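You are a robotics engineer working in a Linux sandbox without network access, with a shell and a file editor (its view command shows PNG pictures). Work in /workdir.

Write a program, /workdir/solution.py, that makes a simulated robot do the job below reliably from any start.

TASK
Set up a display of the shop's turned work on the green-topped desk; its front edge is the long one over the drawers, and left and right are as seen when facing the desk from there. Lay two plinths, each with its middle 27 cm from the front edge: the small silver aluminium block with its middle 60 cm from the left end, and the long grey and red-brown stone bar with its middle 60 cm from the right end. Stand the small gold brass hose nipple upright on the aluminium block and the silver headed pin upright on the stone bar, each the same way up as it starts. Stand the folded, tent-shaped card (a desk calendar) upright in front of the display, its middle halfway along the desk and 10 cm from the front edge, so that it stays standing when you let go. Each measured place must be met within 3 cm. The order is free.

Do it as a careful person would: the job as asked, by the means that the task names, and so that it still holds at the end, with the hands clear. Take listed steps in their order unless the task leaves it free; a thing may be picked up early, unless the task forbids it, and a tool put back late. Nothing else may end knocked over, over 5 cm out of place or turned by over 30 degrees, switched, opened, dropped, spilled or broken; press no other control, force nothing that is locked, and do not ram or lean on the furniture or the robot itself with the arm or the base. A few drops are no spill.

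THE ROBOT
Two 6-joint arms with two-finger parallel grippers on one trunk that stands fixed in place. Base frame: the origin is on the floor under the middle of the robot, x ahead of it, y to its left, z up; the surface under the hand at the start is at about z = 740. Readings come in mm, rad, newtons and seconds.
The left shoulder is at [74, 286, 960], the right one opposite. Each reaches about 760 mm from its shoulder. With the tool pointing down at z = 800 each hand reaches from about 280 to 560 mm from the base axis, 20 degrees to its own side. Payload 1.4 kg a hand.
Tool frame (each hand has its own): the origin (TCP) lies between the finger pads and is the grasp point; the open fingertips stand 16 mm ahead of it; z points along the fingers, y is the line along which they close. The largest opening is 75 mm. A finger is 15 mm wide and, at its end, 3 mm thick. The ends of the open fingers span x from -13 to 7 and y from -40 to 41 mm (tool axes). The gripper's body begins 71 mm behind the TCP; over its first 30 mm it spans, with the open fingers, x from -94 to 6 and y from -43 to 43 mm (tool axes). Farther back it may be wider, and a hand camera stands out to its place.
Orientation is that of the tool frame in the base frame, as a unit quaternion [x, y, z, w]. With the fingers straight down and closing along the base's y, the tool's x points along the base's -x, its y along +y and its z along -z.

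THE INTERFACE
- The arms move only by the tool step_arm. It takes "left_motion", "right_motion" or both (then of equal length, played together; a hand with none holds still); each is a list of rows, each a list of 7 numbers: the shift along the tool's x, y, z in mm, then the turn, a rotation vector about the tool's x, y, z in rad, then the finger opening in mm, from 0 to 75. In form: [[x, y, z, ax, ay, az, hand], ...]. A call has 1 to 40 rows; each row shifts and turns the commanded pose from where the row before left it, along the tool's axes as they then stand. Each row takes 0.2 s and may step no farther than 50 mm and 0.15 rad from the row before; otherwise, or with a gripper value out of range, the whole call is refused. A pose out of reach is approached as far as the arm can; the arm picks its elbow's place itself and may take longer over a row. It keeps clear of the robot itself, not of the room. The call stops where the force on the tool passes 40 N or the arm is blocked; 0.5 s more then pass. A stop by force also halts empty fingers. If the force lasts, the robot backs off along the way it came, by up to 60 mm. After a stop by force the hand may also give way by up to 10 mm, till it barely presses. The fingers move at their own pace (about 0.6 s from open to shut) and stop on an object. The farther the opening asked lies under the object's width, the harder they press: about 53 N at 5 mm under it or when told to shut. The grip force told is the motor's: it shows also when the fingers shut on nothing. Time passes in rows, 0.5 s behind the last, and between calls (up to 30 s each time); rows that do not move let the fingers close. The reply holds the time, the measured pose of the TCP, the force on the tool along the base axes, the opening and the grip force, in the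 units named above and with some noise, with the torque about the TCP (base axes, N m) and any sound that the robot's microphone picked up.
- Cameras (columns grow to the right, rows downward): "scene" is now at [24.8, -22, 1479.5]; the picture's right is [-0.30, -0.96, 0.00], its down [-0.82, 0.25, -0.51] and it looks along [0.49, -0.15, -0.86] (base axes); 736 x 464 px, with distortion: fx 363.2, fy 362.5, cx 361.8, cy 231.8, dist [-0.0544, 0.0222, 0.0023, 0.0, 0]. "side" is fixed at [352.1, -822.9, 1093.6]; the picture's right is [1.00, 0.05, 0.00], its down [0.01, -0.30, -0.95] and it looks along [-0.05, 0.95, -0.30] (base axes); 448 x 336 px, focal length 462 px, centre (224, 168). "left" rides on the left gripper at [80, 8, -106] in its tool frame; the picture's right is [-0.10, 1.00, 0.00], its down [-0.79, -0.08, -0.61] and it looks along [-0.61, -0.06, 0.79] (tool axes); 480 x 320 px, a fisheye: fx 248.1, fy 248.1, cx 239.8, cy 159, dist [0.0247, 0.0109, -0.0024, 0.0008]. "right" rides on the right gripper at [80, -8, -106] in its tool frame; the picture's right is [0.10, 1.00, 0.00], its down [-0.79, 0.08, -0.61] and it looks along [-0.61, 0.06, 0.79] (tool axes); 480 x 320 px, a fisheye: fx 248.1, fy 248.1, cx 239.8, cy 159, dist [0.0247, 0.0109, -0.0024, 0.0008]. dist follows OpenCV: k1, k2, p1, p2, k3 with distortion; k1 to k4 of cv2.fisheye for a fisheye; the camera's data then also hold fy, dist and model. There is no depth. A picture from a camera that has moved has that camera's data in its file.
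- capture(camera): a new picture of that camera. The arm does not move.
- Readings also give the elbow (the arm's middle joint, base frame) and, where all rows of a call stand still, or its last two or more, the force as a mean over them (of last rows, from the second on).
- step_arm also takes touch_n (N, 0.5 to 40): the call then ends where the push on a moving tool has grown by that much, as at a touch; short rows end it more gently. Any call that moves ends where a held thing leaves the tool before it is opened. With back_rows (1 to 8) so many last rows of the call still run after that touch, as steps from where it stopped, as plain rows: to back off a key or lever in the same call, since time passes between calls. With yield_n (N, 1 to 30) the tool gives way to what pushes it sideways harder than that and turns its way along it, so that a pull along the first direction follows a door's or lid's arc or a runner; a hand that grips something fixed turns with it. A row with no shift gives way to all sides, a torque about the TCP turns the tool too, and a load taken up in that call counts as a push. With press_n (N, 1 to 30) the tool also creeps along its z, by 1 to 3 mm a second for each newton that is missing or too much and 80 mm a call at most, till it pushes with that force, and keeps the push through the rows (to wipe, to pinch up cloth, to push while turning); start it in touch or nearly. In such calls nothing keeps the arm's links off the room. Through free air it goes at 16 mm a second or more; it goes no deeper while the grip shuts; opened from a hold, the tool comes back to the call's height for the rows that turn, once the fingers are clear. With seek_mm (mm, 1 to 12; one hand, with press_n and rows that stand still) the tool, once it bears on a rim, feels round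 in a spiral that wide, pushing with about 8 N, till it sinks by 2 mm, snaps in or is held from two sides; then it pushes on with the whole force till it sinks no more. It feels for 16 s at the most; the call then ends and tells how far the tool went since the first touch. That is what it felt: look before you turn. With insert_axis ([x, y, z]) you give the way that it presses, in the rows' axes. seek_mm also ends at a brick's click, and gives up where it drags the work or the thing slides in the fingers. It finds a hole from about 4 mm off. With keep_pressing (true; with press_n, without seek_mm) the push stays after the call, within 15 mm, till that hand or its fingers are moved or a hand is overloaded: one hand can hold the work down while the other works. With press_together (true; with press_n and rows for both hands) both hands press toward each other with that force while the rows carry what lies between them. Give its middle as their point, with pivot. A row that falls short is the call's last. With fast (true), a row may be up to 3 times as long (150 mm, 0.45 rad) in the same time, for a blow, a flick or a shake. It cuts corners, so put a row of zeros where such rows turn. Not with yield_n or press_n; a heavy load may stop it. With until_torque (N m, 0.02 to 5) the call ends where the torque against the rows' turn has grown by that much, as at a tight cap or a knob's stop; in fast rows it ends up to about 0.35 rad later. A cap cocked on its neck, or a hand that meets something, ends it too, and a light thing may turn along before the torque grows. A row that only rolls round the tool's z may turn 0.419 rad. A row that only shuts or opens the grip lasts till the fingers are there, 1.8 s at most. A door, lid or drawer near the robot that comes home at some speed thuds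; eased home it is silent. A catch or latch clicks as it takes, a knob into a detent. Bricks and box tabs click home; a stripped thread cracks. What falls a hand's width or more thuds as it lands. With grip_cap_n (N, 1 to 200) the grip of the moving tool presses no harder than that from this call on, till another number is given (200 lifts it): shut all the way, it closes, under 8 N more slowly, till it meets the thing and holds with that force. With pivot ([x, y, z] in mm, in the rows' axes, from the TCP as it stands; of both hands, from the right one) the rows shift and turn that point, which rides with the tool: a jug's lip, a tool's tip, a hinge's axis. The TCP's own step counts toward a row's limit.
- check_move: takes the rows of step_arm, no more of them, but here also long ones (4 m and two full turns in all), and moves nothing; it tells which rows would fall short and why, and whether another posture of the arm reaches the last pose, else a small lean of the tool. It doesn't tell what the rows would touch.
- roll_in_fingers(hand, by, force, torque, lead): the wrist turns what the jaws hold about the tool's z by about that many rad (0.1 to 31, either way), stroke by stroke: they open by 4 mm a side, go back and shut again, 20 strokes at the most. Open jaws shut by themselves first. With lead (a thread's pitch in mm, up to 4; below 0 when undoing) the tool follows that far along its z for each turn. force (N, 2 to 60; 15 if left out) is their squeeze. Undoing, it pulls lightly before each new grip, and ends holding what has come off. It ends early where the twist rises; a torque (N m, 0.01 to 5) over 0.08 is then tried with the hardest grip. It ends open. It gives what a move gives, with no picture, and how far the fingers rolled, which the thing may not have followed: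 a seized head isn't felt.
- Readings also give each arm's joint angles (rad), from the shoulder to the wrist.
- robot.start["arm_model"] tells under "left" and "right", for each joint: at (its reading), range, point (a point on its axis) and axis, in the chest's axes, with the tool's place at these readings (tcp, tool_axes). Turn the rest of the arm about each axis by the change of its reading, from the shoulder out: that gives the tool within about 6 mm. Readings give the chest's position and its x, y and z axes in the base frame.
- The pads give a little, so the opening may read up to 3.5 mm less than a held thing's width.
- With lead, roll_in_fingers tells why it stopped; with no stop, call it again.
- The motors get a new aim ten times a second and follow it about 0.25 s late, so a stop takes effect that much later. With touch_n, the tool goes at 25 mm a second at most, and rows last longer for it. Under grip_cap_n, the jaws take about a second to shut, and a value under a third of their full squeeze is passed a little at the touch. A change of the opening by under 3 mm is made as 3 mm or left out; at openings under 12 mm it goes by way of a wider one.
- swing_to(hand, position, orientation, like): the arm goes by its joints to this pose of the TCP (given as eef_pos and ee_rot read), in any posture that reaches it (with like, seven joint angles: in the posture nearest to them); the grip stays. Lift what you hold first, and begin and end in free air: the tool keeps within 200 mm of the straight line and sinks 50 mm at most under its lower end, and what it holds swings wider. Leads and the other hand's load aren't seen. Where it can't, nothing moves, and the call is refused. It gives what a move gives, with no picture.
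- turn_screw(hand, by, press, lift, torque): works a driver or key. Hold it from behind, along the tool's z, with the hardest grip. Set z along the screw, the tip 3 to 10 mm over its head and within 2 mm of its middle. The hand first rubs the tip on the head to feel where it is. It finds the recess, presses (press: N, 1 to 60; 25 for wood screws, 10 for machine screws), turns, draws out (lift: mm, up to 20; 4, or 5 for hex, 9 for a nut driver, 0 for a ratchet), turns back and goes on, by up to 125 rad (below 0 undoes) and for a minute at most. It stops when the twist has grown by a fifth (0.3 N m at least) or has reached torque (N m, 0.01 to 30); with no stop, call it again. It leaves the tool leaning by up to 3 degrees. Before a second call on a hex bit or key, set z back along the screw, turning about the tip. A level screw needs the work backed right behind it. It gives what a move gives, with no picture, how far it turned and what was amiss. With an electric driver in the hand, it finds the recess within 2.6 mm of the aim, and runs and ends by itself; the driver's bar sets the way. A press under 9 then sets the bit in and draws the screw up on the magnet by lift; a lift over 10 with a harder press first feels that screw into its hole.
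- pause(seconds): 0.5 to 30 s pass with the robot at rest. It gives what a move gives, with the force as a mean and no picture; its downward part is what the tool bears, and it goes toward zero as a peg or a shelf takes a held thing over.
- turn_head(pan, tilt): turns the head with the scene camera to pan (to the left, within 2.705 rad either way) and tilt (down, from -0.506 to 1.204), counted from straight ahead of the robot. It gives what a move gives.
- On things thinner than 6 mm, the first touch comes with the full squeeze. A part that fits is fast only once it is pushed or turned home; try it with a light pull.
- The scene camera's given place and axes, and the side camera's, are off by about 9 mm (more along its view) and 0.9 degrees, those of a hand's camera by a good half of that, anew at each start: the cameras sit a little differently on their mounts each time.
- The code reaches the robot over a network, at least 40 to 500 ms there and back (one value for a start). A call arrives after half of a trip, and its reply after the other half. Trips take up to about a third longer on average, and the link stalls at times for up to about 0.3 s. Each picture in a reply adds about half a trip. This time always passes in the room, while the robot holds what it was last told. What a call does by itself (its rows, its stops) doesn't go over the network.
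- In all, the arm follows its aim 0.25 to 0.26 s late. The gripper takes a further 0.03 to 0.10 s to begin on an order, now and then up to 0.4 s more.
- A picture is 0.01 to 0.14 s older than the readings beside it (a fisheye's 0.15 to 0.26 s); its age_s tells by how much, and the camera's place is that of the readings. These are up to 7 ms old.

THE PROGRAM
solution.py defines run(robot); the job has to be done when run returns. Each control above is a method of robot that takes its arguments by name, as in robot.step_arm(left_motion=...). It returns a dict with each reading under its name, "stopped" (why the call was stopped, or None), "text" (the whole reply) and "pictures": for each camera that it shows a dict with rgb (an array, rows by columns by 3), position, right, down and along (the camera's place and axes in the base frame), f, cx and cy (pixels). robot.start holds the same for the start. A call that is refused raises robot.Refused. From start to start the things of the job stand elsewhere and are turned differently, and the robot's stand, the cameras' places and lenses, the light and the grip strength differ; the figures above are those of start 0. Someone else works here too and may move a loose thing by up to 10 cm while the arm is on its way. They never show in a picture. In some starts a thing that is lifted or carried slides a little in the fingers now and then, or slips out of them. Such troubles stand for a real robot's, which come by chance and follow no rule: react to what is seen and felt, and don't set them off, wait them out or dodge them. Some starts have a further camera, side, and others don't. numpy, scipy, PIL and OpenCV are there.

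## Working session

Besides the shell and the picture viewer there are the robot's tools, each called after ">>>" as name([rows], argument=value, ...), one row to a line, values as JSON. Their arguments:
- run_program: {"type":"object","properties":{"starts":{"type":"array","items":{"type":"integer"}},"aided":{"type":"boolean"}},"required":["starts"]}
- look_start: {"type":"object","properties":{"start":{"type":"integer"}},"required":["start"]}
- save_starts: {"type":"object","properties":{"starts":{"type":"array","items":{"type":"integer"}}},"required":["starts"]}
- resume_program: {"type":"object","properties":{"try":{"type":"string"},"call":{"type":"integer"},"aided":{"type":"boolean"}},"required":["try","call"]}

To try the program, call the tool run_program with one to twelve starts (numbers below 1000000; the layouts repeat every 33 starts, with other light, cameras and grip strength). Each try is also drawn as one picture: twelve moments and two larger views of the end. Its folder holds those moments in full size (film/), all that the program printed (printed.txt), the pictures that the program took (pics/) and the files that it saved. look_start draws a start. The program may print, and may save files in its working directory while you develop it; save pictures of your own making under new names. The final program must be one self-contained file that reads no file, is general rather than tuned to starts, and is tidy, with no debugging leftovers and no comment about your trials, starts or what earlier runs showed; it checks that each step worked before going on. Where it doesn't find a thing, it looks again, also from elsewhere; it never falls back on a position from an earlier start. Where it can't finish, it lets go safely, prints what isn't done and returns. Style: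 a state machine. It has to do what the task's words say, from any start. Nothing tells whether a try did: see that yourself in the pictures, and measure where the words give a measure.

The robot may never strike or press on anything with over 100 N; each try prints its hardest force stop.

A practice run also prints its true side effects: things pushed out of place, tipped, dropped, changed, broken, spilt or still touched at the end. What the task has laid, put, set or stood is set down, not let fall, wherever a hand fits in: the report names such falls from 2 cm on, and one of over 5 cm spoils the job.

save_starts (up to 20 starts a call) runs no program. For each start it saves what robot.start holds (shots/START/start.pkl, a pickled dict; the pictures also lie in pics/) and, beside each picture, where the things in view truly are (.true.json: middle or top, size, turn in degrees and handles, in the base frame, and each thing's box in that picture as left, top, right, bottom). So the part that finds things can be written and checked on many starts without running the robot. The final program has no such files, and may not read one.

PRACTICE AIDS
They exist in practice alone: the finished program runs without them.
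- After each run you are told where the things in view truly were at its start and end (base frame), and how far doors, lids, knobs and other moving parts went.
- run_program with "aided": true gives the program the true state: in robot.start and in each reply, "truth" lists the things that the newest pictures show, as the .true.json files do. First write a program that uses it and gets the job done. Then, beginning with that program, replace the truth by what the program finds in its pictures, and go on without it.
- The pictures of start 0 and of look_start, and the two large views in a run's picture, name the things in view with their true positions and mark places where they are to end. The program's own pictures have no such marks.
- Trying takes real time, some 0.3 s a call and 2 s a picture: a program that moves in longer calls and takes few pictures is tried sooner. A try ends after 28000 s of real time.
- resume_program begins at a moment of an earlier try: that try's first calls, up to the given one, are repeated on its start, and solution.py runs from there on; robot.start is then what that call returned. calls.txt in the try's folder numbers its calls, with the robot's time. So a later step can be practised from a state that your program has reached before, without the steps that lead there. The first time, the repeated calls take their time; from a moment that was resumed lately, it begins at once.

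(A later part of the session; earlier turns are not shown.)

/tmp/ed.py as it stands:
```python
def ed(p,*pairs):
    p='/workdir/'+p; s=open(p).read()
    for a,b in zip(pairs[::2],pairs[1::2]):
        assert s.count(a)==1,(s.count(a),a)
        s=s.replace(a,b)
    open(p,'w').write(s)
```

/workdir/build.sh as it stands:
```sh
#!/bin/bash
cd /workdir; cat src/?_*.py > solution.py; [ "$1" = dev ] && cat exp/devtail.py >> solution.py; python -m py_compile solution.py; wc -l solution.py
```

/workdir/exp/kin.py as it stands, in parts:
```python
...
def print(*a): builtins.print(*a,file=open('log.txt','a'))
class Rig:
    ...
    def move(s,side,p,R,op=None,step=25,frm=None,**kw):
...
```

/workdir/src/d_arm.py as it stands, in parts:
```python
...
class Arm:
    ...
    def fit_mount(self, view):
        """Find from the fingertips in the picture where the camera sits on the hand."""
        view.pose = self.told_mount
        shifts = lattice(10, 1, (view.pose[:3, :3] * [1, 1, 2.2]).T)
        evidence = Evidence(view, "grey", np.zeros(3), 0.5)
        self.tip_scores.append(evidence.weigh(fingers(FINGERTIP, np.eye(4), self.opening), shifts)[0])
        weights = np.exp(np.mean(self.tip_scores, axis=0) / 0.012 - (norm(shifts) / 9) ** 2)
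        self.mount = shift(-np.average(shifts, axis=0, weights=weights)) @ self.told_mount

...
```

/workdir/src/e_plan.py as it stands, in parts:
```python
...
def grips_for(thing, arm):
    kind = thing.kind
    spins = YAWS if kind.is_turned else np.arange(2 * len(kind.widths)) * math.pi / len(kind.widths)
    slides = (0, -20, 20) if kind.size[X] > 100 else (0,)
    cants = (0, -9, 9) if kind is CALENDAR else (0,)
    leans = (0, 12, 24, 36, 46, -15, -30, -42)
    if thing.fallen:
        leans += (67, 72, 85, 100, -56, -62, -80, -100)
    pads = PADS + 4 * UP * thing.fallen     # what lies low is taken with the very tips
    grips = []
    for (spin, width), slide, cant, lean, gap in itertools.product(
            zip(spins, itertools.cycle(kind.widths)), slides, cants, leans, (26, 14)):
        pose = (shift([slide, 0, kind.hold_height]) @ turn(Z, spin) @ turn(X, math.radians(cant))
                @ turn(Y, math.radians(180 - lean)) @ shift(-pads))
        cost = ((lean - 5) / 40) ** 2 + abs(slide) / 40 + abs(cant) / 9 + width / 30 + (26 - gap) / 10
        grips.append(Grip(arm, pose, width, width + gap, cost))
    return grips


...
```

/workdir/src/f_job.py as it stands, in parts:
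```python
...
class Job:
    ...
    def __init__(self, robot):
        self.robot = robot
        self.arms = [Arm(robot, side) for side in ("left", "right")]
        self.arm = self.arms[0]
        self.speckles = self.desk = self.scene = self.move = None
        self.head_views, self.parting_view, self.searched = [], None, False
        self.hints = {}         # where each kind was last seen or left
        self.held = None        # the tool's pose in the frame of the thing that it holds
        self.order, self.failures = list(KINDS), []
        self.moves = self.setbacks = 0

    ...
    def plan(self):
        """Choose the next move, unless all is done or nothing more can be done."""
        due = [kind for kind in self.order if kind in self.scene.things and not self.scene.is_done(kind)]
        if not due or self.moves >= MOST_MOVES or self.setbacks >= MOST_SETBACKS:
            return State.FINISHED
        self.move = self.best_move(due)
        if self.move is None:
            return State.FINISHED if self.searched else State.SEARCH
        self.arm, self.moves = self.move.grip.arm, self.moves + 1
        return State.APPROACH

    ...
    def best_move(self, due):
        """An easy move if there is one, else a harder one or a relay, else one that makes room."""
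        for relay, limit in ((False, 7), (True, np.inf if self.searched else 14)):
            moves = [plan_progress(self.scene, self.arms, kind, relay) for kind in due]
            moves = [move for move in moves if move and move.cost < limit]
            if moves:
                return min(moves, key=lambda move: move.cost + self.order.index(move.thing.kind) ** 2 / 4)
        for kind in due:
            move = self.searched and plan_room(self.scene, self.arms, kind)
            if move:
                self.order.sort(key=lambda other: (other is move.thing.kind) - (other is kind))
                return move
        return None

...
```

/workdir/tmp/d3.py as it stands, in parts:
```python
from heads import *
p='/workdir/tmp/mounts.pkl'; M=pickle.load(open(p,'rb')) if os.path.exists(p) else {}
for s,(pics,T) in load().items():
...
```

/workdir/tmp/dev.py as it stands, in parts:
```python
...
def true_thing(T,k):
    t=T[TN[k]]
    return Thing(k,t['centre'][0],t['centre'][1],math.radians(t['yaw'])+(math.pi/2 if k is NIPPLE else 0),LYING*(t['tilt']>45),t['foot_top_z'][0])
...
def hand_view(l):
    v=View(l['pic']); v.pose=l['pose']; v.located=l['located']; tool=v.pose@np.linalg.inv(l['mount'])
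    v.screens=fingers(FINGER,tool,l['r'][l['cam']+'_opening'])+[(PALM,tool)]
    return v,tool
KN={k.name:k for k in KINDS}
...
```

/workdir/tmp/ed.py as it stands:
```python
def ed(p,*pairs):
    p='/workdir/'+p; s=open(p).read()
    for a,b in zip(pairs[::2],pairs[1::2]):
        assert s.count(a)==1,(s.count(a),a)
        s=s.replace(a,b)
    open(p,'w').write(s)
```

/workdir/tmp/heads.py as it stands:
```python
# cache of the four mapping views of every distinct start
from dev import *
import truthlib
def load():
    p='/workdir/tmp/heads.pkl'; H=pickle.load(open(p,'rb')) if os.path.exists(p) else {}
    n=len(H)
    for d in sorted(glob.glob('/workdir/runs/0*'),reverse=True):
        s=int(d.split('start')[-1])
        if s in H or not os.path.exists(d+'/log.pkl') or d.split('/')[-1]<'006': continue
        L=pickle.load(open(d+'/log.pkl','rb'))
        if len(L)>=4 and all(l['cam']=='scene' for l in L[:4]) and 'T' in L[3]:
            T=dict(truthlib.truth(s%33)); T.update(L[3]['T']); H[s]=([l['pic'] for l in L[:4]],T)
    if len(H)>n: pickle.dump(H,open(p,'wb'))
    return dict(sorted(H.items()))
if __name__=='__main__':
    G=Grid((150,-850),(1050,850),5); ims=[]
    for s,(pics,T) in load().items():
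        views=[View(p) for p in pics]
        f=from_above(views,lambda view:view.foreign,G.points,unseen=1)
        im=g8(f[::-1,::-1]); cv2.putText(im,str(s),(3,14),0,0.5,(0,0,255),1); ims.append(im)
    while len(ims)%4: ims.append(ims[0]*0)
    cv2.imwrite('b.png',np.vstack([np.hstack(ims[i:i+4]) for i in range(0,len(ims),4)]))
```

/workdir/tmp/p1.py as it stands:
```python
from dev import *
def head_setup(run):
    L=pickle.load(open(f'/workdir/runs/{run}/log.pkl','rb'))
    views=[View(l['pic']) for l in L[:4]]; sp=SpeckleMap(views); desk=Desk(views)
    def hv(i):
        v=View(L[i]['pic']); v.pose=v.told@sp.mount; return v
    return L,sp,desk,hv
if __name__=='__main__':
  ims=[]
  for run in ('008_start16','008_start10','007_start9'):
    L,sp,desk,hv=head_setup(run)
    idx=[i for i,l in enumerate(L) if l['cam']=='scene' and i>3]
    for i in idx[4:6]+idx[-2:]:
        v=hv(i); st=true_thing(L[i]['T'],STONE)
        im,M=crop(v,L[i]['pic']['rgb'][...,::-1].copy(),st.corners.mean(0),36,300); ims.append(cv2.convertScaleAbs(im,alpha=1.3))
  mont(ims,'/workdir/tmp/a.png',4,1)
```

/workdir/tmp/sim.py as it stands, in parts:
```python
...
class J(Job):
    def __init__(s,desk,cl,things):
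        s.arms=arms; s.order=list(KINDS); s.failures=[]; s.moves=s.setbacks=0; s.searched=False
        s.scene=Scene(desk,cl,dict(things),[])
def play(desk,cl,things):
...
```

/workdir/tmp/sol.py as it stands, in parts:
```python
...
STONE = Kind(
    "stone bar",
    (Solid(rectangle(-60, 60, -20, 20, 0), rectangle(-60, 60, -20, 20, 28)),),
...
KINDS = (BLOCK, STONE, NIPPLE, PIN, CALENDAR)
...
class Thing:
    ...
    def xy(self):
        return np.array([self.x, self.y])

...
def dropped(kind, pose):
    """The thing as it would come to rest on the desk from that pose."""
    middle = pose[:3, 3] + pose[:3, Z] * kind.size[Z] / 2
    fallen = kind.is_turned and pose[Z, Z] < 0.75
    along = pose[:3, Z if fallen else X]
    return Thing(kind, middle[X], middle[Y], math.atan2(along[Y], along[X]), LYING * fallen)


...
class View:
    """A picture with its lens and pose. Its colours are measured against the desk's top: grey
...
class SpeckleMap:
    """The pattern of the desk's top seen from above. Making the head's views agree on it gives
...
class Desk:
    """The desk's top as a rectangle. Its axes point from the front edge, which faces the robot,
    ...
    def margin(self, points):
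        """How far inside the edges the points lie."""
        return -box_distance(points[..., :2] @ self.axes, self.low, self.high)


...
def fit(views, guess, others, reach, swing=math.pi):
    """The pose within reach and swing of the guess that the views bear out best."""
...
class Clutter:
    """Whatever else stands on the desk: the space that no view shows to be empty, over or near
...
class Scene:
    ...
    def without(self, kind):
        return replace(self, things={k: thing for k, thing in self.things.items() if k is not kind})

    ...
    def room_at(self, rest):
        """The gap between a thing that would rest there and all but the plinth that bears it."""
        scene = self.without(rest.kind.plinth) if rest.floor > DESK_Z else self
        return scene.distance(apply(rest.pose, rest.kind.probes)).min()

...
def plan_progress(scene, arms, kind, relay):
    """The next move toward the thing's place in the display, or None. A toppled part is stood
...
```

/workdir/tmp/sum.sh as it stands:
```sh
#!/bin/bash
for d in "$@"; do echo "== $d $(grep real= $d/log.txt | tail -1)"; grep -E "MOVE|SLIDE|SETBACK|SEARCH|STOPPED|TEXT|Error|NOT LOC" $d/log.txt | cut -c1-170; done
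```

```bash
cd /workdir/tmp && python - <<'E'
from ed import ed
ed('src/e_plan.py','(67, 72, 85, 100, -56,','(67, 72, 85, 100, 115, 130, -56,')
E
(timeout 570 python sim.py 0 012_start46 > s_a.txt 2>&1 &); timeout 570 python sim.py 1 011_start11 | grep -E "False|~"; grep -E "False|~" s_a.txt; wc -l s_a.txt
```

```text
  hose nipple [ 2. 81.] 52 (True, 'pin2 cal1 S nip~20 nip3')
  headed pin [-85.  46.] 194 (True, 'cal1 pin~13 pin3')
  hose nipple [-40.  -3.] 353 (True, 'pin2 cal1 S nip~23 nip3')
  hose nipple [-40. -61.] 349 (False, 'pin2 cal1 S cal~1 cal1 S cal~1 cal1 S cal~1 cal1 S cal~1 cal1 S cal~1 cal1 S cal~1 cal1 S cal~1 cal1 S cal~1 cal1 S cal~1 cal1 S cal~1 cal1 S cal~1 cal1')
  headed pin [50. 20.] 330 (True, 'cal1 S bar~2 bar5 S pin~22 pin3')
  hose nipple [ 17. -43.] 302 (True, 'pin2 cal1 S nip~18 nip3')
  hose nipple [ 52. -56.] 289 (False, 'pin2 cal1 S')
012_start46 end (False, 'S')
  hose nipple [ 25. -41.] 15 (True, 'pin2 cal1 S blo~1 blo3 S nip~19 nip3')
  hose nipple [19. 41.] 196 (True, 'pin2 cal1 S blo~1 blo3 S nip~17 nip4')
  headed pin [78. 57.] 1 (True, 'cal1 S pin~18 pin3')
  hose nipple [ 64. -84.] 263 (True, 'pin2 cal1 S nip~16 nip3')
  headed pin [-58.  65.] 195 (True, 'cal1 S pin~17 pin3')
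  hose nipple [40.  5.] 112 (False, 'pin2 cal1 S blo~2 blo3 S blo~2 blo3 S blo~2 blo3 S blo~2 blo3 S blo~2 blo3 S blo~2 blo3 S blo~2 blo3 S blo~2 blo3 S blo~2 blo3 S blo~2 blo3 S blo~2 blo3')
'cal1 S pin~19 pin3')
  hose nipple [-29. -63.] 162 (True, 'pin2 cal1 S nip~15 nip4')
  headed pin [ 53. -48.] 19 (False, 'cal1 S')
15 s_a.txt
```

```bash
cd /workdir/tmp && python - <<'E'
from ed import ed
ed('src/f_job.py',
'''        self.order, self.failures = list(KINDS), []
''','''        self.favoured = None    # the kind for which room was made last
        self.failures = []
''',
'for kind in self.order if kind in','for kind in KINDS if kind in',
'''        """An easy move if there is one, else a harder one or a relay, else one that makes room."""
        for relay, limit in ((False, 7), (True, np.inf if self.searched else 14)):
            moves = [plan_progress(self.scene, self.arms, kind, relay) for kind in due]
''','''        """What has toppled or has had room made for it comes first. Then come easy moves, then
        harder ones and relays, and last those that make room."""
        urgent = [kind for kind in due if kind is self.favoured or self.scene.things[kind].fallen]
        tiers = (urgent, True, np.inf), (due, False, 7), (due, True, np.inf if self.searched else 14)
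        for kinds, relay, limit in tiers:
            moves = [plan_progress(self.scene, self.arms, kind, relay) for kind in kinds]
''',
'self.order.index(','KINDS.index(',
'                self.order.sort(key=lambda other: (other is move.thing.kind) - (other is kind))\n','                self.favoured = kind\n')
ed('tmp/sim.py','s.order=list(KINDS)','s.favoured=None')
E
cat > sim2.py <<'E'
from sim import *
import heads
H=heads.load(); M=pickle.load(open('mounts.pkl','rb')); rng=np.random.default_rng(int(sys.argv[1]))
for s,(pics,T) in list(H.items())[int(sys.argv[1])%2::2]:
    views=[View(p) for p in pics]; m=M[s] if s in M else SpeckleMap(views).mount
    for v in views: v.pose=v.told@m
    desk=Desk(views); th={k:true_thing(T,k) for k in KINDS}; cl=Clutter(views[2:],desk,th.values())
    print(s,play(desk,cl,th),flush=True)
    for n in range(4):
        t=dict(th); moved=[]
        for k in rng.permutation(5)[:2]:
            k=KINDS[k]
            while True:
                a,r=rng.uniform(0,6.28),rng.uniform(30,100); f=replace(t[k],x=t[k].x+r*math.cos(a),y=t[k].y+r*math.sin(a))
                if Scene(desk,cl,t,[]).without(k).room_at(f)>2 and desk.margin(f.corners).min()>0: break
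            t[k]=f; moved.append((k.name.split()[-1],f.xy.round()))
        res=play(desk,cl,t); print('   ',moved,res,flush=True)
        if not res[0] or 'S' in res[1]: pickle.dump((s,{k.name:(x.x,x.y,x.yaw) for k,x in t.items()}),open(f'/tmp/case_{s}_{n}.pkl','wb'))
E
python -c "import heads; heads.load()"; (python sim2.py 0 > s_a.txt 2>&1 &); sleep 3; python sim2.py 1 > s_b.txt 2>&1; sleep 20; cat s_a.txt s_b.txt | grep -E "^[0-9]|False|S|~" | cut -c1-200
```

```text
Still running in the background as job /tmp/bash_jobs.1000/dccfd1aa68db (pid 5058).
```

```bash
cd /workdir/tmp; cat s_a.txt s_b.txt | grep -E "^[0-9]|False|S|~" | sed 's/array//g' | cut -c1-200; cat s_a.txt s_b.txt | wc -l; pgrep -f sim2
```

```text
0 (True, 'bar2 blo3 nip1 pin2 cal1')
2 (True, 'blo2 bar2 nip2 pin2 cal1')
    [('nipple', ([576.,  79.])), ('bar', ([ 505., -135.]))] (True, 'bar2 pin2 S nip~1 blo2 nip1 cal1')
    [('pin', ([ 674., -366.])), ('calendar', ([367., 312.]))] (False, 'blo2 bar2 nip2 cal1 S')
4 (True, 'blo2 nip1 bar2 pin2 cal1')
    [('block', ([374.,  22.])), ('calendar', ([507., 125.]))] (True, 'bar2 pin2 S cal~1 blo2 nip1 cal1')
    [('calendar', ([534., 184.])), ('bar', ([ 378., -103.]))] (True, 'bar2 pin2 S cal~1 blo2 nip1 cal1')
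6 (True, 'bar3 pin2 blo6 nip1 cal2')
9 (True, 'blo1 bar1 nip1 pin1 cal1')
11 (True, 'blo2 nip1 bar2 pin2 cal1')
15 (True, 'bar2 blo3 nip1 pin2 cal5')
17 (True, 'blo2 nip1 bar2 pin2 cal1')
    [('pin', ([ 653., -281.])), ('nipple', ([593., 107.]))] (True, 'bar2 pin2 cal1 S nip~1 blo2 nip1')
23 (True, 'blo1 nip1 bar4 pin1 cal1')
28 (True, 'bar2 pin2 blo5 nip1 cal2')
45 (True, 'blo1 bar1 nip1 pin1 cal1')
51 (True, 'blo1 bar1 nip1 pin2 cal2')
1 (True, 'bar1 blo2 nip2 pin1 cal1')
3 (True, 'bar2 blo2 nip1 pin1 cal1')
5 (True, 'blo2 bar2 nip1 pin1 cal1')
8 (True, 'blo1 bar2 nip1 pin1 cal1')
10 (True, 'bar2 blo2 nip2 pin1 cal1')
14 (True, 'blo2 bar3 pin2 cal1 nip6')
16 (True, 'blo2 bar1 nip1 cal1 pin4')
19 (True, 'bar1 blo2 nip1 pin1 cal1')
    [('nipple', ([515.,  72.])), ('bar', ([ 384., -159.]))] (True, 'bar1 pin1 cal1 S nip~1 blo3 nip1')
24 (True, 'blo2 nip1 bar2 pin2 cal1')
31 (True, 'bar2 blo5 nip2 cal1 pin7')
46 (True, 'blo1 bar2 nip1 pin2 cal1')
53 (True, 'blo2 bar2 nip1 pin1 cal1')
120
```

```bash
cd /workdir; ./build.sh dev; echo "_LAY = True" >> solution.py
```

```text
1722 solution.py
```

>>> run_program(starts=[54,55,58,59], aided=true)

```text
start 54: the program ran to its end; ended at 386 s after 230 calls; force stops 0; side effects: none; picture: runs/013_start54/film.png
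truly, at the start (base frame, mm): aluminium block middle [301.0, 134.0, 750.0], turned 137.0 degrees; order desk top top [530.0, 50.0, 740.0], turned -90.0 degrees; oil stone middle [326.0, -107.0, 754.0], turned 90.0 degrees; hose nipple middle [390.0, 89.0, 755.0], turned -33.0 degrees; headed pin middle [440.0, -276.0, 760.0], turned 89.0 degrees; desk calendar middle [425.0, 304.0, 805.0], turned 90.0 degrees; order desk second drawer middle [381.0, -175.0, 623.0], slid to 0.0 (shut 0.0, open 335.0); order desk first drawer middle [381.0, 275.0, 623.0], slid to 0.0 (shut 0.0, open 335.0); ring binder middle [680.0, 314.0, 899.0], turned -90.0 degrees; pencil middle [703.0, -94.0, 829.0], turned -29.0 degrees; pen middle [706.0, -125.0, 815.0], turned 29.0 degrees; mug middle [360.0, -527.0, 787.0], turned -50.0 degrees; pen middle [729.0, -138.0, 815.0], turned 91.0 degrees; handset middle [677.0, -366.0, 806.0], turned -103.0 degrees; marker pen middle [733.0, -93.0, 811.0], turned 17.0 degrees; pen pot middle [731.0, -110.0, 789.0], turned -90.0 degrees
truly, at the end (base frame, mm): aluminium block middle [474.0, 150.0, 750.0], turned 90.0 degrees; order desk top top [530.0, 50.0, 740.0], turned -90.0 degrees; oil stone middle [475.0, -49.0, 754.0], turned 90.0 degrees; hose nipple middle [473.0, 149.0, 775.0], turned -33.0 degrees; headed pin middle [475.0, -49.0, 788.0], turned -40.0 degrees; desk calendar middle [304.0, 52.0, 805.0], turned 90.0 degrees; mug middle [360.0, -527.0, 787.0], turned -50.0 degrees; hole punch lever middle [350.0, 548.0, 798.0], turned to -0.0 degrees (shut 0.0, open 16.0); hole punch middle [360.0, 550.0, 759.0], turned -78.0 degrees
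truly, parts that move: order desk second drawer slides from 0 (shut) to 335 (open) mm: 0 at the start, 0 to 0 on the way, 0 at the end; order desk first drawer slides from 0 (shut) to 335 (open) mm: 0 at the start, 0 to 0 on the way, 0 at the end; hole punch lever turns from 0 (shut) to 16 (open) degrees: -0 at the start, -0 to -0 on the way, -0 at the end; desk phone zero key slides from 0 (shut) to 2 (open) mm: -0 at the start, -0 to -0 on the way, -0 at the end; desk phone nine key slides from 0 (shut) to 2 (open) mm: -0 at the start, -0 to -0 on the way, -0 at the end
APPROACH: the hose nipple is not where it was
The display is set up.

start 55: the program ran to its end; ended at 680 s after 377 calls; force stops 0; side effects: none; picture: runs/013_start55/film.png
truly, at the start (base frame, mm): aluminium block middle [318.0, -83.0, 750.0], turned 138.0 degrees; order desk top top [580.0, 0.0, 740.0], turned -90.0 degrees; oil stone middle [310.0, -318.0, 754.0], turned 90.0 degrees; hose nipple middle [395.0, -132.0, 755.0], turned 88.0 degrees; headed pin middle [556.0, -416.0, 760.0], turned 142.0 degrees; desk calendar middle [459.0, 246.0, 805.0], turned 90.0 degrees; order desk second drawer middle [431.0, -225.0, 623.0], slid to 0.0 (shut 0.0, open 335.0); order desk first drawer middle [431.0, 225.0, 623.0], slid to 0.0 (shut 0.0, open 335.0); mug middle [410.0, -614.0, 787.0], turned -50.0 degrees
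truly, at the end (base frame, mm): aluminium block middle [524.0, 100.0, 750.0], turned 90.0 degrees; order desk top top [580.0, 0.0, 740.0], turned -90.0 degrees; oil stone middle [523.0, -101.0, 754.0], turned 90.0 degrees; hose nipple middle [523.0, 100.0, 775.0], turned 25.0 degrees; headed pin middle [517.0, -98.0, 788.0], turned 102.0 degrees; desk calendar middle [356.0, -1.0, 805.0], turned 91.0 degrees; hole punch lever middle [400.0, 498.0, 798.0], turned to -0.0 degrees (shut 0.0, open 16.0); mug middle [410.0, -614.0, 787.0], turned -50.0 degrees; hole punch middle [410.0, 500.0, 759.0], turned -78.0 degrees
truly, parts that move: order desk second drawer slides from 0 (shut) to 335 (open) mm: 0 at the start, 0 to 0 on the way, 0 at the end; order desk first drawer slides from 0 (shut) to 335 (open) mm: 0 at the start, 0 to 0 on the way, 0 at the end; hole punch lever turns from 0 (shut) to 16 (open) degrees: -0 at the start, -0 to -0 on the way, -0 at the end; desk phone zero key slides from 0 (shut) to 2 (open) mm: -0 at the start, -0 to -0 on the way, -0 at the end; desk phone nine key slides from 0 (shut) to 2 (open) mm: -0 at the start, -0 to -0 on the way, -0 at the end
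CARRY: the right arm stopped: stopped in row 13 (right hand): the held thing left the tool; the commanded pose is now the measured one
CARRY: the left arm stopped: stopped in row 6 (left hand): the held thing left the tool; the commanded pose is now the measured one
The display is set up.

start 58: the program ran to its end; ended at 472 s after 266 calls; force stops 0; side effects: none; picture: runs/013_start58/film.png
truly, at the start (base frame, mm): aluminium block middle [341.0, -2.0, 750.0], turned 89.0 degrees; order desk top top [580.0, 0.0, 740.0], turned -90.0 degrees; oil stone middle [344.0, -121.0, 754.0], turned 90.0 degrees; hose nipple middle [284.0, -82.0, 755.0], turned 71.0 degrees; headed pin middle [439.0, -353.0, 760.0], turned 57.0 degrees; desk calendar middle [442.0, 165.0, 805.0], turned 90.0 degrees; order desk second drawer middle [431.0, -225.0, 623.0], slid to 0.0 (shut 0.0, open 335.0); mug middle [410.0, -559.0, 787.0], turned -50.0 degrees; order desk first drawer middle [431.0, 225.0, 623.0], slid to 0.0 (shut 0.0, open 335.0); pencil middle [753.0, -144.0, 829.0], turned -29.0 degrees; pen middle [756.0, -175.0, 815.0], turned 29.0 degrees
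truly, at the end (base frame, mm): aluminium block middle [534.0, 99.0, 750.0], turned 119.0 degrees; order desk top top [580.0, 0.0, 740.0], turned -90.0 degrees; oil stone middle [521.0, -98.0, 754.0], turned 91.0 degrees; hose nipple middle [533.0, 98.0, 775.0], turned 64.0 degrees; headed pin middle [521.0, -103.0, 788.0], turned -5.0 degrees; desk calendar middle [354.0, -1.0, 805.0], turned 90.0 degrees; hole punch lever middle [400.0, 498.0, 798.0], turned to -0.0 degrees (shut 0.0, open 16.0); mug middle [410.0, -559.0, 787.0], turned -50.0 degrees; hole punch middle [410.0, 500.0, 759.0], turned -78.0 degrees
truly, parts that move: order desk second drawer slides from 0 (shut) to 335 (open) mm: 0 at the start, 0 to 0 on the way, 0 at the end; order desk first drawer slides from 0 (shut) to 335 (open) mm: 0 at the start, 0 to 0 on the way, 0 at the end; hole punch lever turns from 0 (shut) to 16 (open) degrees: -0 at the start, -0 to -0 on the way, -0 at the end; desk phone zero key slides from 0 (shut) to 2 (open) mm: -0 at the start, -0 to -0 on the way, -0 at the end; desk phone nine key slides from 0 (shut) to 2 (open) mm: -0 at the start, -0 to -0 on the way, -0 at the end
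APPROACH: the hose nipple is not where it was
The display is set up.

start 59: the program ran to its end; ended at 587 s after 331 calls; force stops 0; side effects: none; picture: runs/013_start59/film.png
truly, at the start (base frame, mm): aluminium block middle [345.0, 134.0, 750.0], turned -57.0 degrees; order desk top top [580.0, 50.0, 740.0], turned -90.0 degrees; oil stone middle [346.0, 12.0, 754.0], turned 90.0 degrees; hose nipple middle [404.0, 153.0, 755.0], turned -9.0 degrees; headed pin middle [443.0, -205.0, 760.0], turned -47.0 degrees; desk calendar middle [367.0, 355.0, 805.0], turned 90.0 degrees; order desk first drawer middle [431.0, 275.0, 623.0], slid to 0.0 (shut 0.0, open 335.0); hole punch lever middle [400.0, 548.0, 798.0], turned to -0.0 degrees (shut 0.0, open 16.0); hole punch middle [410.0, 550.0, 759.0], turned -78.0 degrees; mug middle [410.0, -385.0, 787.0], turned -50.0 degrees; ring binder middle [730.0, 314.0, 899.0], turned -90.0 degrees; ring binder middle [730.0, 394.0, 899.0], turned -90.0 degrees; order desk second drawer middle [431.0, -175.0, 623.0], slid to 0.0 (shut 0.0, open 335.0)
truly, at the end (base frame, mm): aluminium block middle [522.0, 149.0, 750.0], turned -89.0 degrees; order desk top top [580.0, 50.0, 740.0], turned -90.0 degrees; oil stone middle [519.0, -54.0, 754.0], turned 90.0 degrees; hose nipple middle [520.0, 149.0, 775.0], turned 83.0 degrees; headed pin middle [516.0, -54.0, 788.0], turned 6.0 degrees; desk calendar middle [354.0, 53.0, 805.0], turned 90.0 degrees; hole punch lever middle [400.0, 548.0, 798.0], turned to -0.0 degrees (shut 0.0, open 16.0); hole punch middle [410.0, 550.0, 759.0], turned -78.0 degrees; mug middle [410.0, -385.0, 787.0], turned -50.0 degrees
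truly, parts that move: order desk first drawer slides from 0 (shut) to 335 (open) mm: 0 at the start, 0 to 0 on the way, 0 at the end; hole punch lever turns from 0 (shut) to 16 (open) degrees: -0 at the start, -0 to -0 on the way, -0 at the end; order desk second drawer slides from 0 (shut) to 335 (open) mm: 0 at the start, 0 to 0 on the way, 0 at the end; desk phone zero key slides from 0 (shut) to 2 (open) mm: -0 at the start, -0 to -0 on the way, -0 at the end; desk phone nine key slides from 0 (shut) to 2 (open) mm: -0 at the start, -0 to -0 on the way, -0 at the end
The display is set up.
```

```bash
cd /workdir && tmp/sum.sh runs/013_* | grep -v -E "staged|STOPPED" | cut -c1-125; for s in 54 58; do grep -v "drive miss" runs/013_start$s/log.txt | grep -B9 SETBACK | cut -c1-120; done
```

```text
== runs/013_start54 PLAN t=386 real=851
  MOVE nipple [391.  89.] yaw11 s0.94 err[ 0.7 -0.3] -> [300.  20.] yaw346 tilt1.15 right lean36 op42 cost3.4
  SETBACK the hose nipple is not where it was
  MOVE pin [ 440. -276.] yaw0 s0.56 err[0. 0.] -> [ 440. -276.] yaw236 tilt1.15 right lean36 op40 cost1.8
  MOVE pin [ 437. -300.] yaw245 FALLEN s0.60 err[-2.2 -0.1] -> [ 420. -400.] yaw300 tilt0.4 right lean-28 op40 cost3.7
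    SLIDE 9.0
  MOVE block [301. 133.] yaw-43 s0.86 err[-0.3 -1.3] -> [475. 149.] yaw270 tilt0.0 left lean0 op64 cost1.6
  MOVE bar [ 325. -107.] yaw91 s0.73 err[-1.3 -0.3] -> [475. -50.] yaw90 tilt0.0 right lean0 op66 cost1.4
  MOVE nipple [472.  91.] yaw23 s0.90 err[ 0.  -0.7] -> [473. 150.] yaw30 tilt0.0 left lean0 op42 cost1.0
  MOVE pin [ 417. -384.] yaw300 s0.58 err[ 0.4 -0.1] -> [474. -50.] yaw300 tilt0.0 right lean0 op40 cost1.3
  MOVE calendar [426. 304.] yaw91 s0.76 err[ 1.1 -0.4] -> [305.  49.] yaw90 tilt0.0 left lean0 op48 cost1.1
== runs/013_start55 PLAN t=680 real=1471
SEARCH t=24 real=63
  MOVE nipple [ 396. -132.] yaw-7 s0.90 err[1. 0.] -> [ 396. -132.] yaw291 tilt1.15 right lean24 op42 cost1.2
  MOVE pin [ 557. -415.] yaw0 s0.52 err[0.6 0.8] -> [ 440. -280.] yaw36 tilt1.15 right lean46 op40 cost3.6
  MOVE nipple [ 411. -155.] yaw295 FALLEN s0.88 err[ 0.7 -1.3] -> [400. -40.] yaw300 tilt0.4 right lean38 op42 cost5.1
  SETBACK the right arm stopped: stopped in row 13 (right hand): the held thing left the tool; the commanded pose is now the 
  MOVE pin [ 463. -266.] yaw27 FALLEN s0.67 err[-1.4  2.2] -> [320.  20.] yaw30 tilt1.75 right lean-15 op40 cost11.5
  MOVE pin [324.  25.] yaw30 FALLEN s0.68 err[0.  0.7] -> [420.  40.] yaw0 tilt0.4 left lean-33 op40 cost3.1
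    SLIDE 15.0
  MOVE block [318. -83.] yaw-40 s0.72 err[0.  0.3] -> [525. 100.] yaw270 tilt0.0 left lean12 op64 cost1.5
  SETBACK the left arm stopped: stopped in row 6 (left hand): the held thing left the tool; the commanded pose is now the mea
  MOVE bar [ 309. -317.] yaw91 s0.80 err[-1.3  1.3] -> [526. -98.] yaw90 tilt0.0 right lean12 op66 cost1.6
  MOVE block [361. -51.] yaw-55 s0.75 err[ 0.9 -0.7] -> [525. 100.] yaw270 tilt0.0 left lean12 op74 cost1.8
  MOVE nipple [ 410. -117.] yaw-65 s0.90 err[ 0.7 -0. ] -> [525. 101.] yaw285 tilt0.0 left lean24 op42 cost1.3
  MOVE pin [396.  35.] yaw0 s0.58 err[-1.1  0.3] -> [ 522. -101.] yaw15 tilt0.0 right lean0 op40 cost1.4
  MOVE calendar [461. 247.] yaw-89 s0.74 err[1.7 0.6] -> [355.   1.] yaw270 tilt0.0 left lean0 op48 cost0.9
== runs/013_start58 PLAN t=472 real=1074
  MOVE nipple [284. -83.] yaw34 s0.91 err[ 0.  -0.7] -> [ 320. -260.] yaw63 tilt1.15 right lean46 op42 cost5.0
  SETBACK the hose nipple is not where it was
  MOVE pin [ 439. -355.] yaw0 s0.61 err[ 0.3 -1.6] -> [ 439. -355.] yaw274 tilt1.15 right lean46 op40 cost2.5
    SLIDE 6.0
  MOVE pin [ 435. -376.] yaw260 FALLEN s0.64 err[ 1.2 -0.5] -> [ 420. -280.] yaw300 tilt1.75 right lean-0 op40 cost13.3
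  MOVE pin [ 419. -281.] yaw303 FALLEN s0.62 err[0.7 0.7] -> [ 500. -400.] yaw330 tilt0.4 right lean-33 op40 cost3.0
    SLIDE 21.0
  MOVE bar [ 343. -121.] yaw-91 s0.64 err[-0.7  0.3] -> [ 525. -100.] yaw270 tilt0.0 right lean12 op66 cost2.0
  MOVE pin [ 491. -385.] yaw330 s0.59 err[-1.4 -0.4] -> [ 522. -100.] yaw315 tilt0.0 right lean0 op40 cost1.4
  MOVE block [341.  -3.] yaw-91 s0.80 err[ 0.4 -0.7] -> [533.  99.] yaw300 tilt0.0 left lean12 op74 cost3.7
  MOVE nipple [ 297. -150.] yaw23 s0.92 err[-0.6 -1. ] -> [534.  98.] yaw15 tilt0.0 left lean12 op42 cost1.1
  MOVE calendar [443. 165.] yaw90 s0.72 err[ 0.8 -0.3] -> [355.  -0.] yaw90 tilt0.0 left lean0 op48 cost0.8
== runs/013_start59 PLAN t=587 real=1270
  MOVE nipple [404. 152.] yaw15 s0.92 err[ 0. -1.] -> [404. 152.] yaw154 tilt1.15 left lean-15 op42 cost3.3
  MOVE pin [ 444. -205.] yaw0 s0.60 err[ 0.9 -0.3] -> [ 340. -220.] yaw6 tilt1.15 right lean36 op40 cost3.1
  MOVE pin [ 371. -211.] yaw15 FALLEN s0.55 err[-1.2  0.8] -> [ 360. -120.] yaw30 tilt0.4 right lean-28 op40 cost3.3
    SLIDE 13.5
    SLIDE 3.0
  MOVE nipple [390. 158.] yaw150 FALLEN s0.76 err[ 1. -1.] -> [420. 180.] yaw150 tilt1.75 left lean20 op30 cost17.7
  MOVE nipple [423. 178.] yaw150 FALLEN s0.80 err[0.3 0. ] -> [500. 260.] yaw90 tilt0.4 left lean44 op42 cost3.2
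    SLIDE 3.0
  MOVE block [345. 133.] yaw-55 s0.83 err[-0.3 -0.7] -> [526. 149.] yaw270 tilt0.0 left lean12 op64 cost1.5
    SLIDE 4.5
  MOVE bar [345.  11.] yaw90 s0.72 err[-0.6 -0.7] -> [526. -49.] yaw90 tilt0.0 right lean24 op66 cost1.7
    SLIDE 15.0
  MOVE nipple [500. 255.] yaw109 s0.91 err[0.  0.3] -> [523. 149.] yaw105 tilt0.0 left lean0 op42 cost1.0
    SLIDE 12.0
  MOVE pin [ 348. -125.] yaw30 s0.60 err[0.  0.3] -> [519. -55.] yaw30 tilt0.0 right lean12 op40 cost1.4
  MOVE calendar [368. 355.] yaw-90 s0.72 err[ 1.3 -0.1] -> [356.  50.] yaw270 tilt0.0 left lean0 op48 cost0.9
    look 8 ok [373.  62. 928.] op 42.0 mount [-0.8  0.9  7.8] 
        drive [363.8  82.8 834.1] lag [ 2.9 -0.8  7.6] F [2.1, 0.8, 3.2] op 42.0
    look 9 ok [366.  81. 834.] op 42.0 mount [-0.5  0.9  7.1] 
    fit 1 nipple [391.  89.] yaw11 s0.84 err[ 1.4 -0.3]
    fit 3 nipple [391.  89.] yaw11 s0.88 err[ 1.4 -0.3]
      TRUE hose nipple [472.0, 92.0, 755.0] yaw -40.0 tilt 0 [740.0, 770.0]
        drive [386.3  86.1 768.2] lag [-2.8 -2.   3.6] F [-3.7, -3.5, 0.8] op 42.0
    look 10 ok [385.  90. 769.] op 42.0 mount [-0.4  0.9  7.1] 
    fit 1 nipple [397.  78.] yaw11 s0.19 err[-75.3 -14. ]
  SETBACK the hose nipple is not where it was
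  MOVE (staged)
  MOVE nipple [284. -83.] yaw34 s0.91 err[ 0.  -0.7] -> [ 320. -260.] yaw63 tilt1.15 right lean46 op42 cost5.0
APPROACH t=24 real=59
        drive [ 268.7 -110.9  942.5] lag [0.3 0.3 1.4] F [2.8, 0.7, 1.7] op 42.2
    look 8 ok [ 271. -116.  940.] op 42.2 mount [-3.9  8.4 -0. ] 
      TRUE hose nipple [290.0, -111.0, 755.0] yaw 75.0 tilt 0 [740.0, 770.0]
        drive [ 270.2 -112.9  831.3] lag [3.9 0.6 3.1] F [-0.6, 0.4, 4.4] op 42.2
      TRUE hose nipple [296.0, -140.0, 755.0] yaw 74.0 tilt 0 [740.0, 770.0]
    look 9 ok [ 270. -110.  831.] op 42.2 mount [-3.6  8.3 -0.6] 
  SETBACK the hose nipple is not where it was
```

```bash
cd /workdir && sed -i 's/shifts = lattice(10, 1, (view.pose/shifts = lattice(12, 1, (view.pose/' src/d_arm.py && for d in runs/01[123]*; do echo $d; awk '/MOVE/&&!/staged/{m=$2" "$(NF-2); first=1} /held err/{split($0,a,"world\\)"); e=a[2]; n=$2; gsub(/[][]/," ",e); split(e,v," "); big=(v[1]^2+v[2]^2+v[3]^2>30); if(big) print "   ",m,n,e; shown=big} /SLIDE/{ if(!shown) print "   ",m,n,e; print "        ",$0}' $d/log.txt; done | tr -s ' ' | tr '\n' ';' | sed 's/runs/\nruns/g; s/; SLIDE/ SLIDE/g'
```

```text
runs/011_start11;
runs/011_start17; bar lean36 27 -2.2 0.4 -7.  SLIDE 7.5; calendar lean0 46 -0.8 -45.8 -5.7 ; calendar lean0 47 -0.6 -45.6 -6.2 ; calendar lean0 48 -0.7 -46. -7. ; calendar lean0 49 -0.4 -45.6 -6.6 ;
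runs/011_start2; bar lean-15 30 -1.9 0.8 -0.7  SLIDE 4.5;
runs/011_start24; bar lean24 40 -0.5 -8.3 18.4 ; bar lean24 41 -1.5 -8. 18. ; bar lean24 42 -0.8 -7. 17.5 ; bar lean24 43 -0.7 -7.8 18.3 ; calendar lean24 82 -2.3 5.6 1.4 ;
runs/012_start45;
runs/012_start46;
runs/012_start51; pin lean36 20 0. 1.6 -4.9  SLIDE 19.5; bar lean12 36 0.3 0.8 -0.4  SLIDE 4.5; nipple lean44 45 -0.2 1.1 -2.  SLIDE 3.0; pin lean-28 56 0.4 0.6 1.2  SLIDE 12.0; pin lean-28 57 -3. -0.5 12.5 ; pin lean-28 58 -9.9 -5.5 6.6 ; pin lean-28 59 -12.2 -5.5 3.4 ;
runs/012_start53; nipple lean-15 55 -1.5 0.5 -2.3  SLIDE 1.5;
runs/013_start54; pin lean-28 25 -0.4 0.9 -1.3  SLIDE 9.0; pin lean-28 26 -0.9 6.5 5. ; pin lean-28 27 -4.9 7.7 2.5 ;
runs/013_start55; pin lean-33 57 -2.2 -1.1 -0.1  SLIDE 15.0; pin lean-33 58 -12.1 -2.3 9.3 ; pin lean-33 59 -15. -0.3 1.4 ;
runs/013_start58; pin lean46 17 0. 1.4 -0.  SLIDE 6.0; pin lean-33 33 -0.9 1.1 1.2  SLIDE 21.0; pin lean-33 34 -14.9 11.2 13.1 ; pin lean-33 35 -19.6 12.1 4.8 ;
runs/013_start59; pin lean-28 28 -4.6 0.2 -2.4  SLIDE 13.5; pin lean-28 29 -9.7 -4. 6.4 ; pin lean-28 30 -10. -4.7 -1.6  SLIDE 3.0; nipple lean44 45 -0.3 0.2 -2.1  SLIDE 3.0; block lean12 55 -0.7 0.3 -4.5  SLIDE 4.5; bar lean24 63 -2. -2.5 -13.  SLIDE 15.0; nipple lean0 72 -0.7 -0.3 -9.8  SLIDE 12.0;
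```

```bash
cd /workdir/tmp && cat > q4.py <<'E'
from p1 import *
for d in sorted(glob.glob('/workdir/runs/01[0123]*')):
    L=pickle.load(open(d+'/log.pkl','rb'))
    for i,l in enumerate(L):
        if l['tag']=='carry' and L[i-1]['tag']!='carry' and l['located'] and l['kind'] in ('desk calendar','stone bar'):
            v,tool=hand_view(l); k=KN[l['kind']]; o=[true_thing(l['T'],x) for x in KINDS if x is not k]
            pose=tool@np.linalg.inv(l['held']); t=replace(dropped(k,pose),floor=pose[2,3])
            print(d[-7:],i,k.name[:5],np.array([fit([v],replace(t,x=t.x+s*math.cos(t.yaw),y=t.y+s*math.sin(t.yaw)),o,8,0.1).score for s in (-60,-45,-30,0,30,45,60)]))
E
python q4.py | sort -k3,3 -s
```

```text
_start0 60 desk  [0.54 0.57 0.58 0.71 0.65 0.66 0.6 ]
_start1 53 desk  [0.65 0.72 0.79 0.86 0.66 0.66 0.67]
_start1 60 desk  [0.64 0.65 0.64 0.9  0.63 0.6  0.62]
start15 52 desk  [0.63 0.7  0.7  0.68 0.62 0.6  0.58]
start23 48 desk  [0.61 0.69 0.76 0.82 0.66 0.65 0.63]
start31 36 desk  [0.62 0.63 0.63 0.77 0.6  0.62 0.57]
_start8 38 desk  [0.63 0.61 0.62 0.8  0.75 0.69 0.65]
start11 57 desk  [0.6  0.64 0.62 0.77 0.61 0.62 0.62]
start17 46 desk  [0.55 0.76 0.76 0.42 0.49 0.48 0.47]
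start17 56 desk  [0.63 0.67 0.73 0.8  0.62 0.62 0.64]
_start2 58 desk  [0.59 0.58 0.59 0.73 0.7  0.64 0.62]
start24 82 desk  [0.46 0.52 0.52 0.56 0.53 0.52 0.53]
start45 59 desk  [0.64 0.71 0.77 0.84 0.67 0.67 0.66]
start46 43 desk  [0.64 0.64 0.66 0.8  0.73 0.73 0.67]
start46 51 desk  [0.62 0.63 0.64 0.82 0.75 0.71 0.66]
start51 77 desk  [0.61 0.65 0.7  0.79 0.61 0.61 0.62]
start54 71 desk  [0.64 0.64 0.62 0.76 0.62 0.63 0.6 ]
start55 112 desk  [0.69 0.72 0.73 0.8  0.64 0.64 0.65]
start58 81 desk  [0.59 0.61 0.61 0.77 0.56 0.6  0.56]
start59 90 desk  [0.64 0.68 0.72 0.8  0.65 0.64 0.64]
_start0 9 stone [0.12 0.28 0.35 0.66 0.48 0.52 0.53]
_start1 9 stone [0.11 0.19 0.3  0.48 0.29 0.28 0.29]
start15 9 stone [0.18 0.19 0.21 0.38 0.21 0.32 0.29]
start23 28 stone [0.28 0.28 0.27 0.45 0.2  0.19 0.08]
start31 9 stone [0.18 0.32 0.38 0.59 0.39 0.42 0.42]
_start8 29 stone [0.16 0.21 0.23 0.45 0.24 0.23 0.23]
start11 35 stone [0.4  0.39 0.37 0.48 0.3  0.26 0.12]
start17 27 stone [0.23 0.28 0.25 0.36 0.27 0.25 0.22]
_start2 30 stone [0.13 0.31 0.32 0.6  0.41 0.46 0.48]
start24 19 stone [0.29 0.31 0.26 0.51 0.26 0.22 0.19]
start24 40 stone [0.18 0.17 0.21 0.39 0.16 0.18 0.23]
start45 30 stone [0.3  0.3  0.3  0.53 0.22 0.2  0.13]
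start46 34 stone [0.16 0.24 0.24 0.55 0.24 0.28 0.29]
start51 36 stone [0.18 0.23 0.31 0.5  0.29 0.3  0.32]
start53 35 stone [0.3  0.28 0.22 0.52 0.28 0.18 0.14]
start54 43 stone [0.4  0.36 0.35 0.51 0.31 0.22 0.15]
start55 73 stone [0.23 0.22 0.2  0.5  0.25 0.14 0.14]
start58 42 stone [0.28 0.36 0.38 0.48 0.61 0.63 0.67]
start59 63 stone [0.19 0.3  0.3  0.33 0.14 0.14 0.15]
```

```bash
cd /workdir; ./build.sh dev
```

```text
1722 solution.py
```

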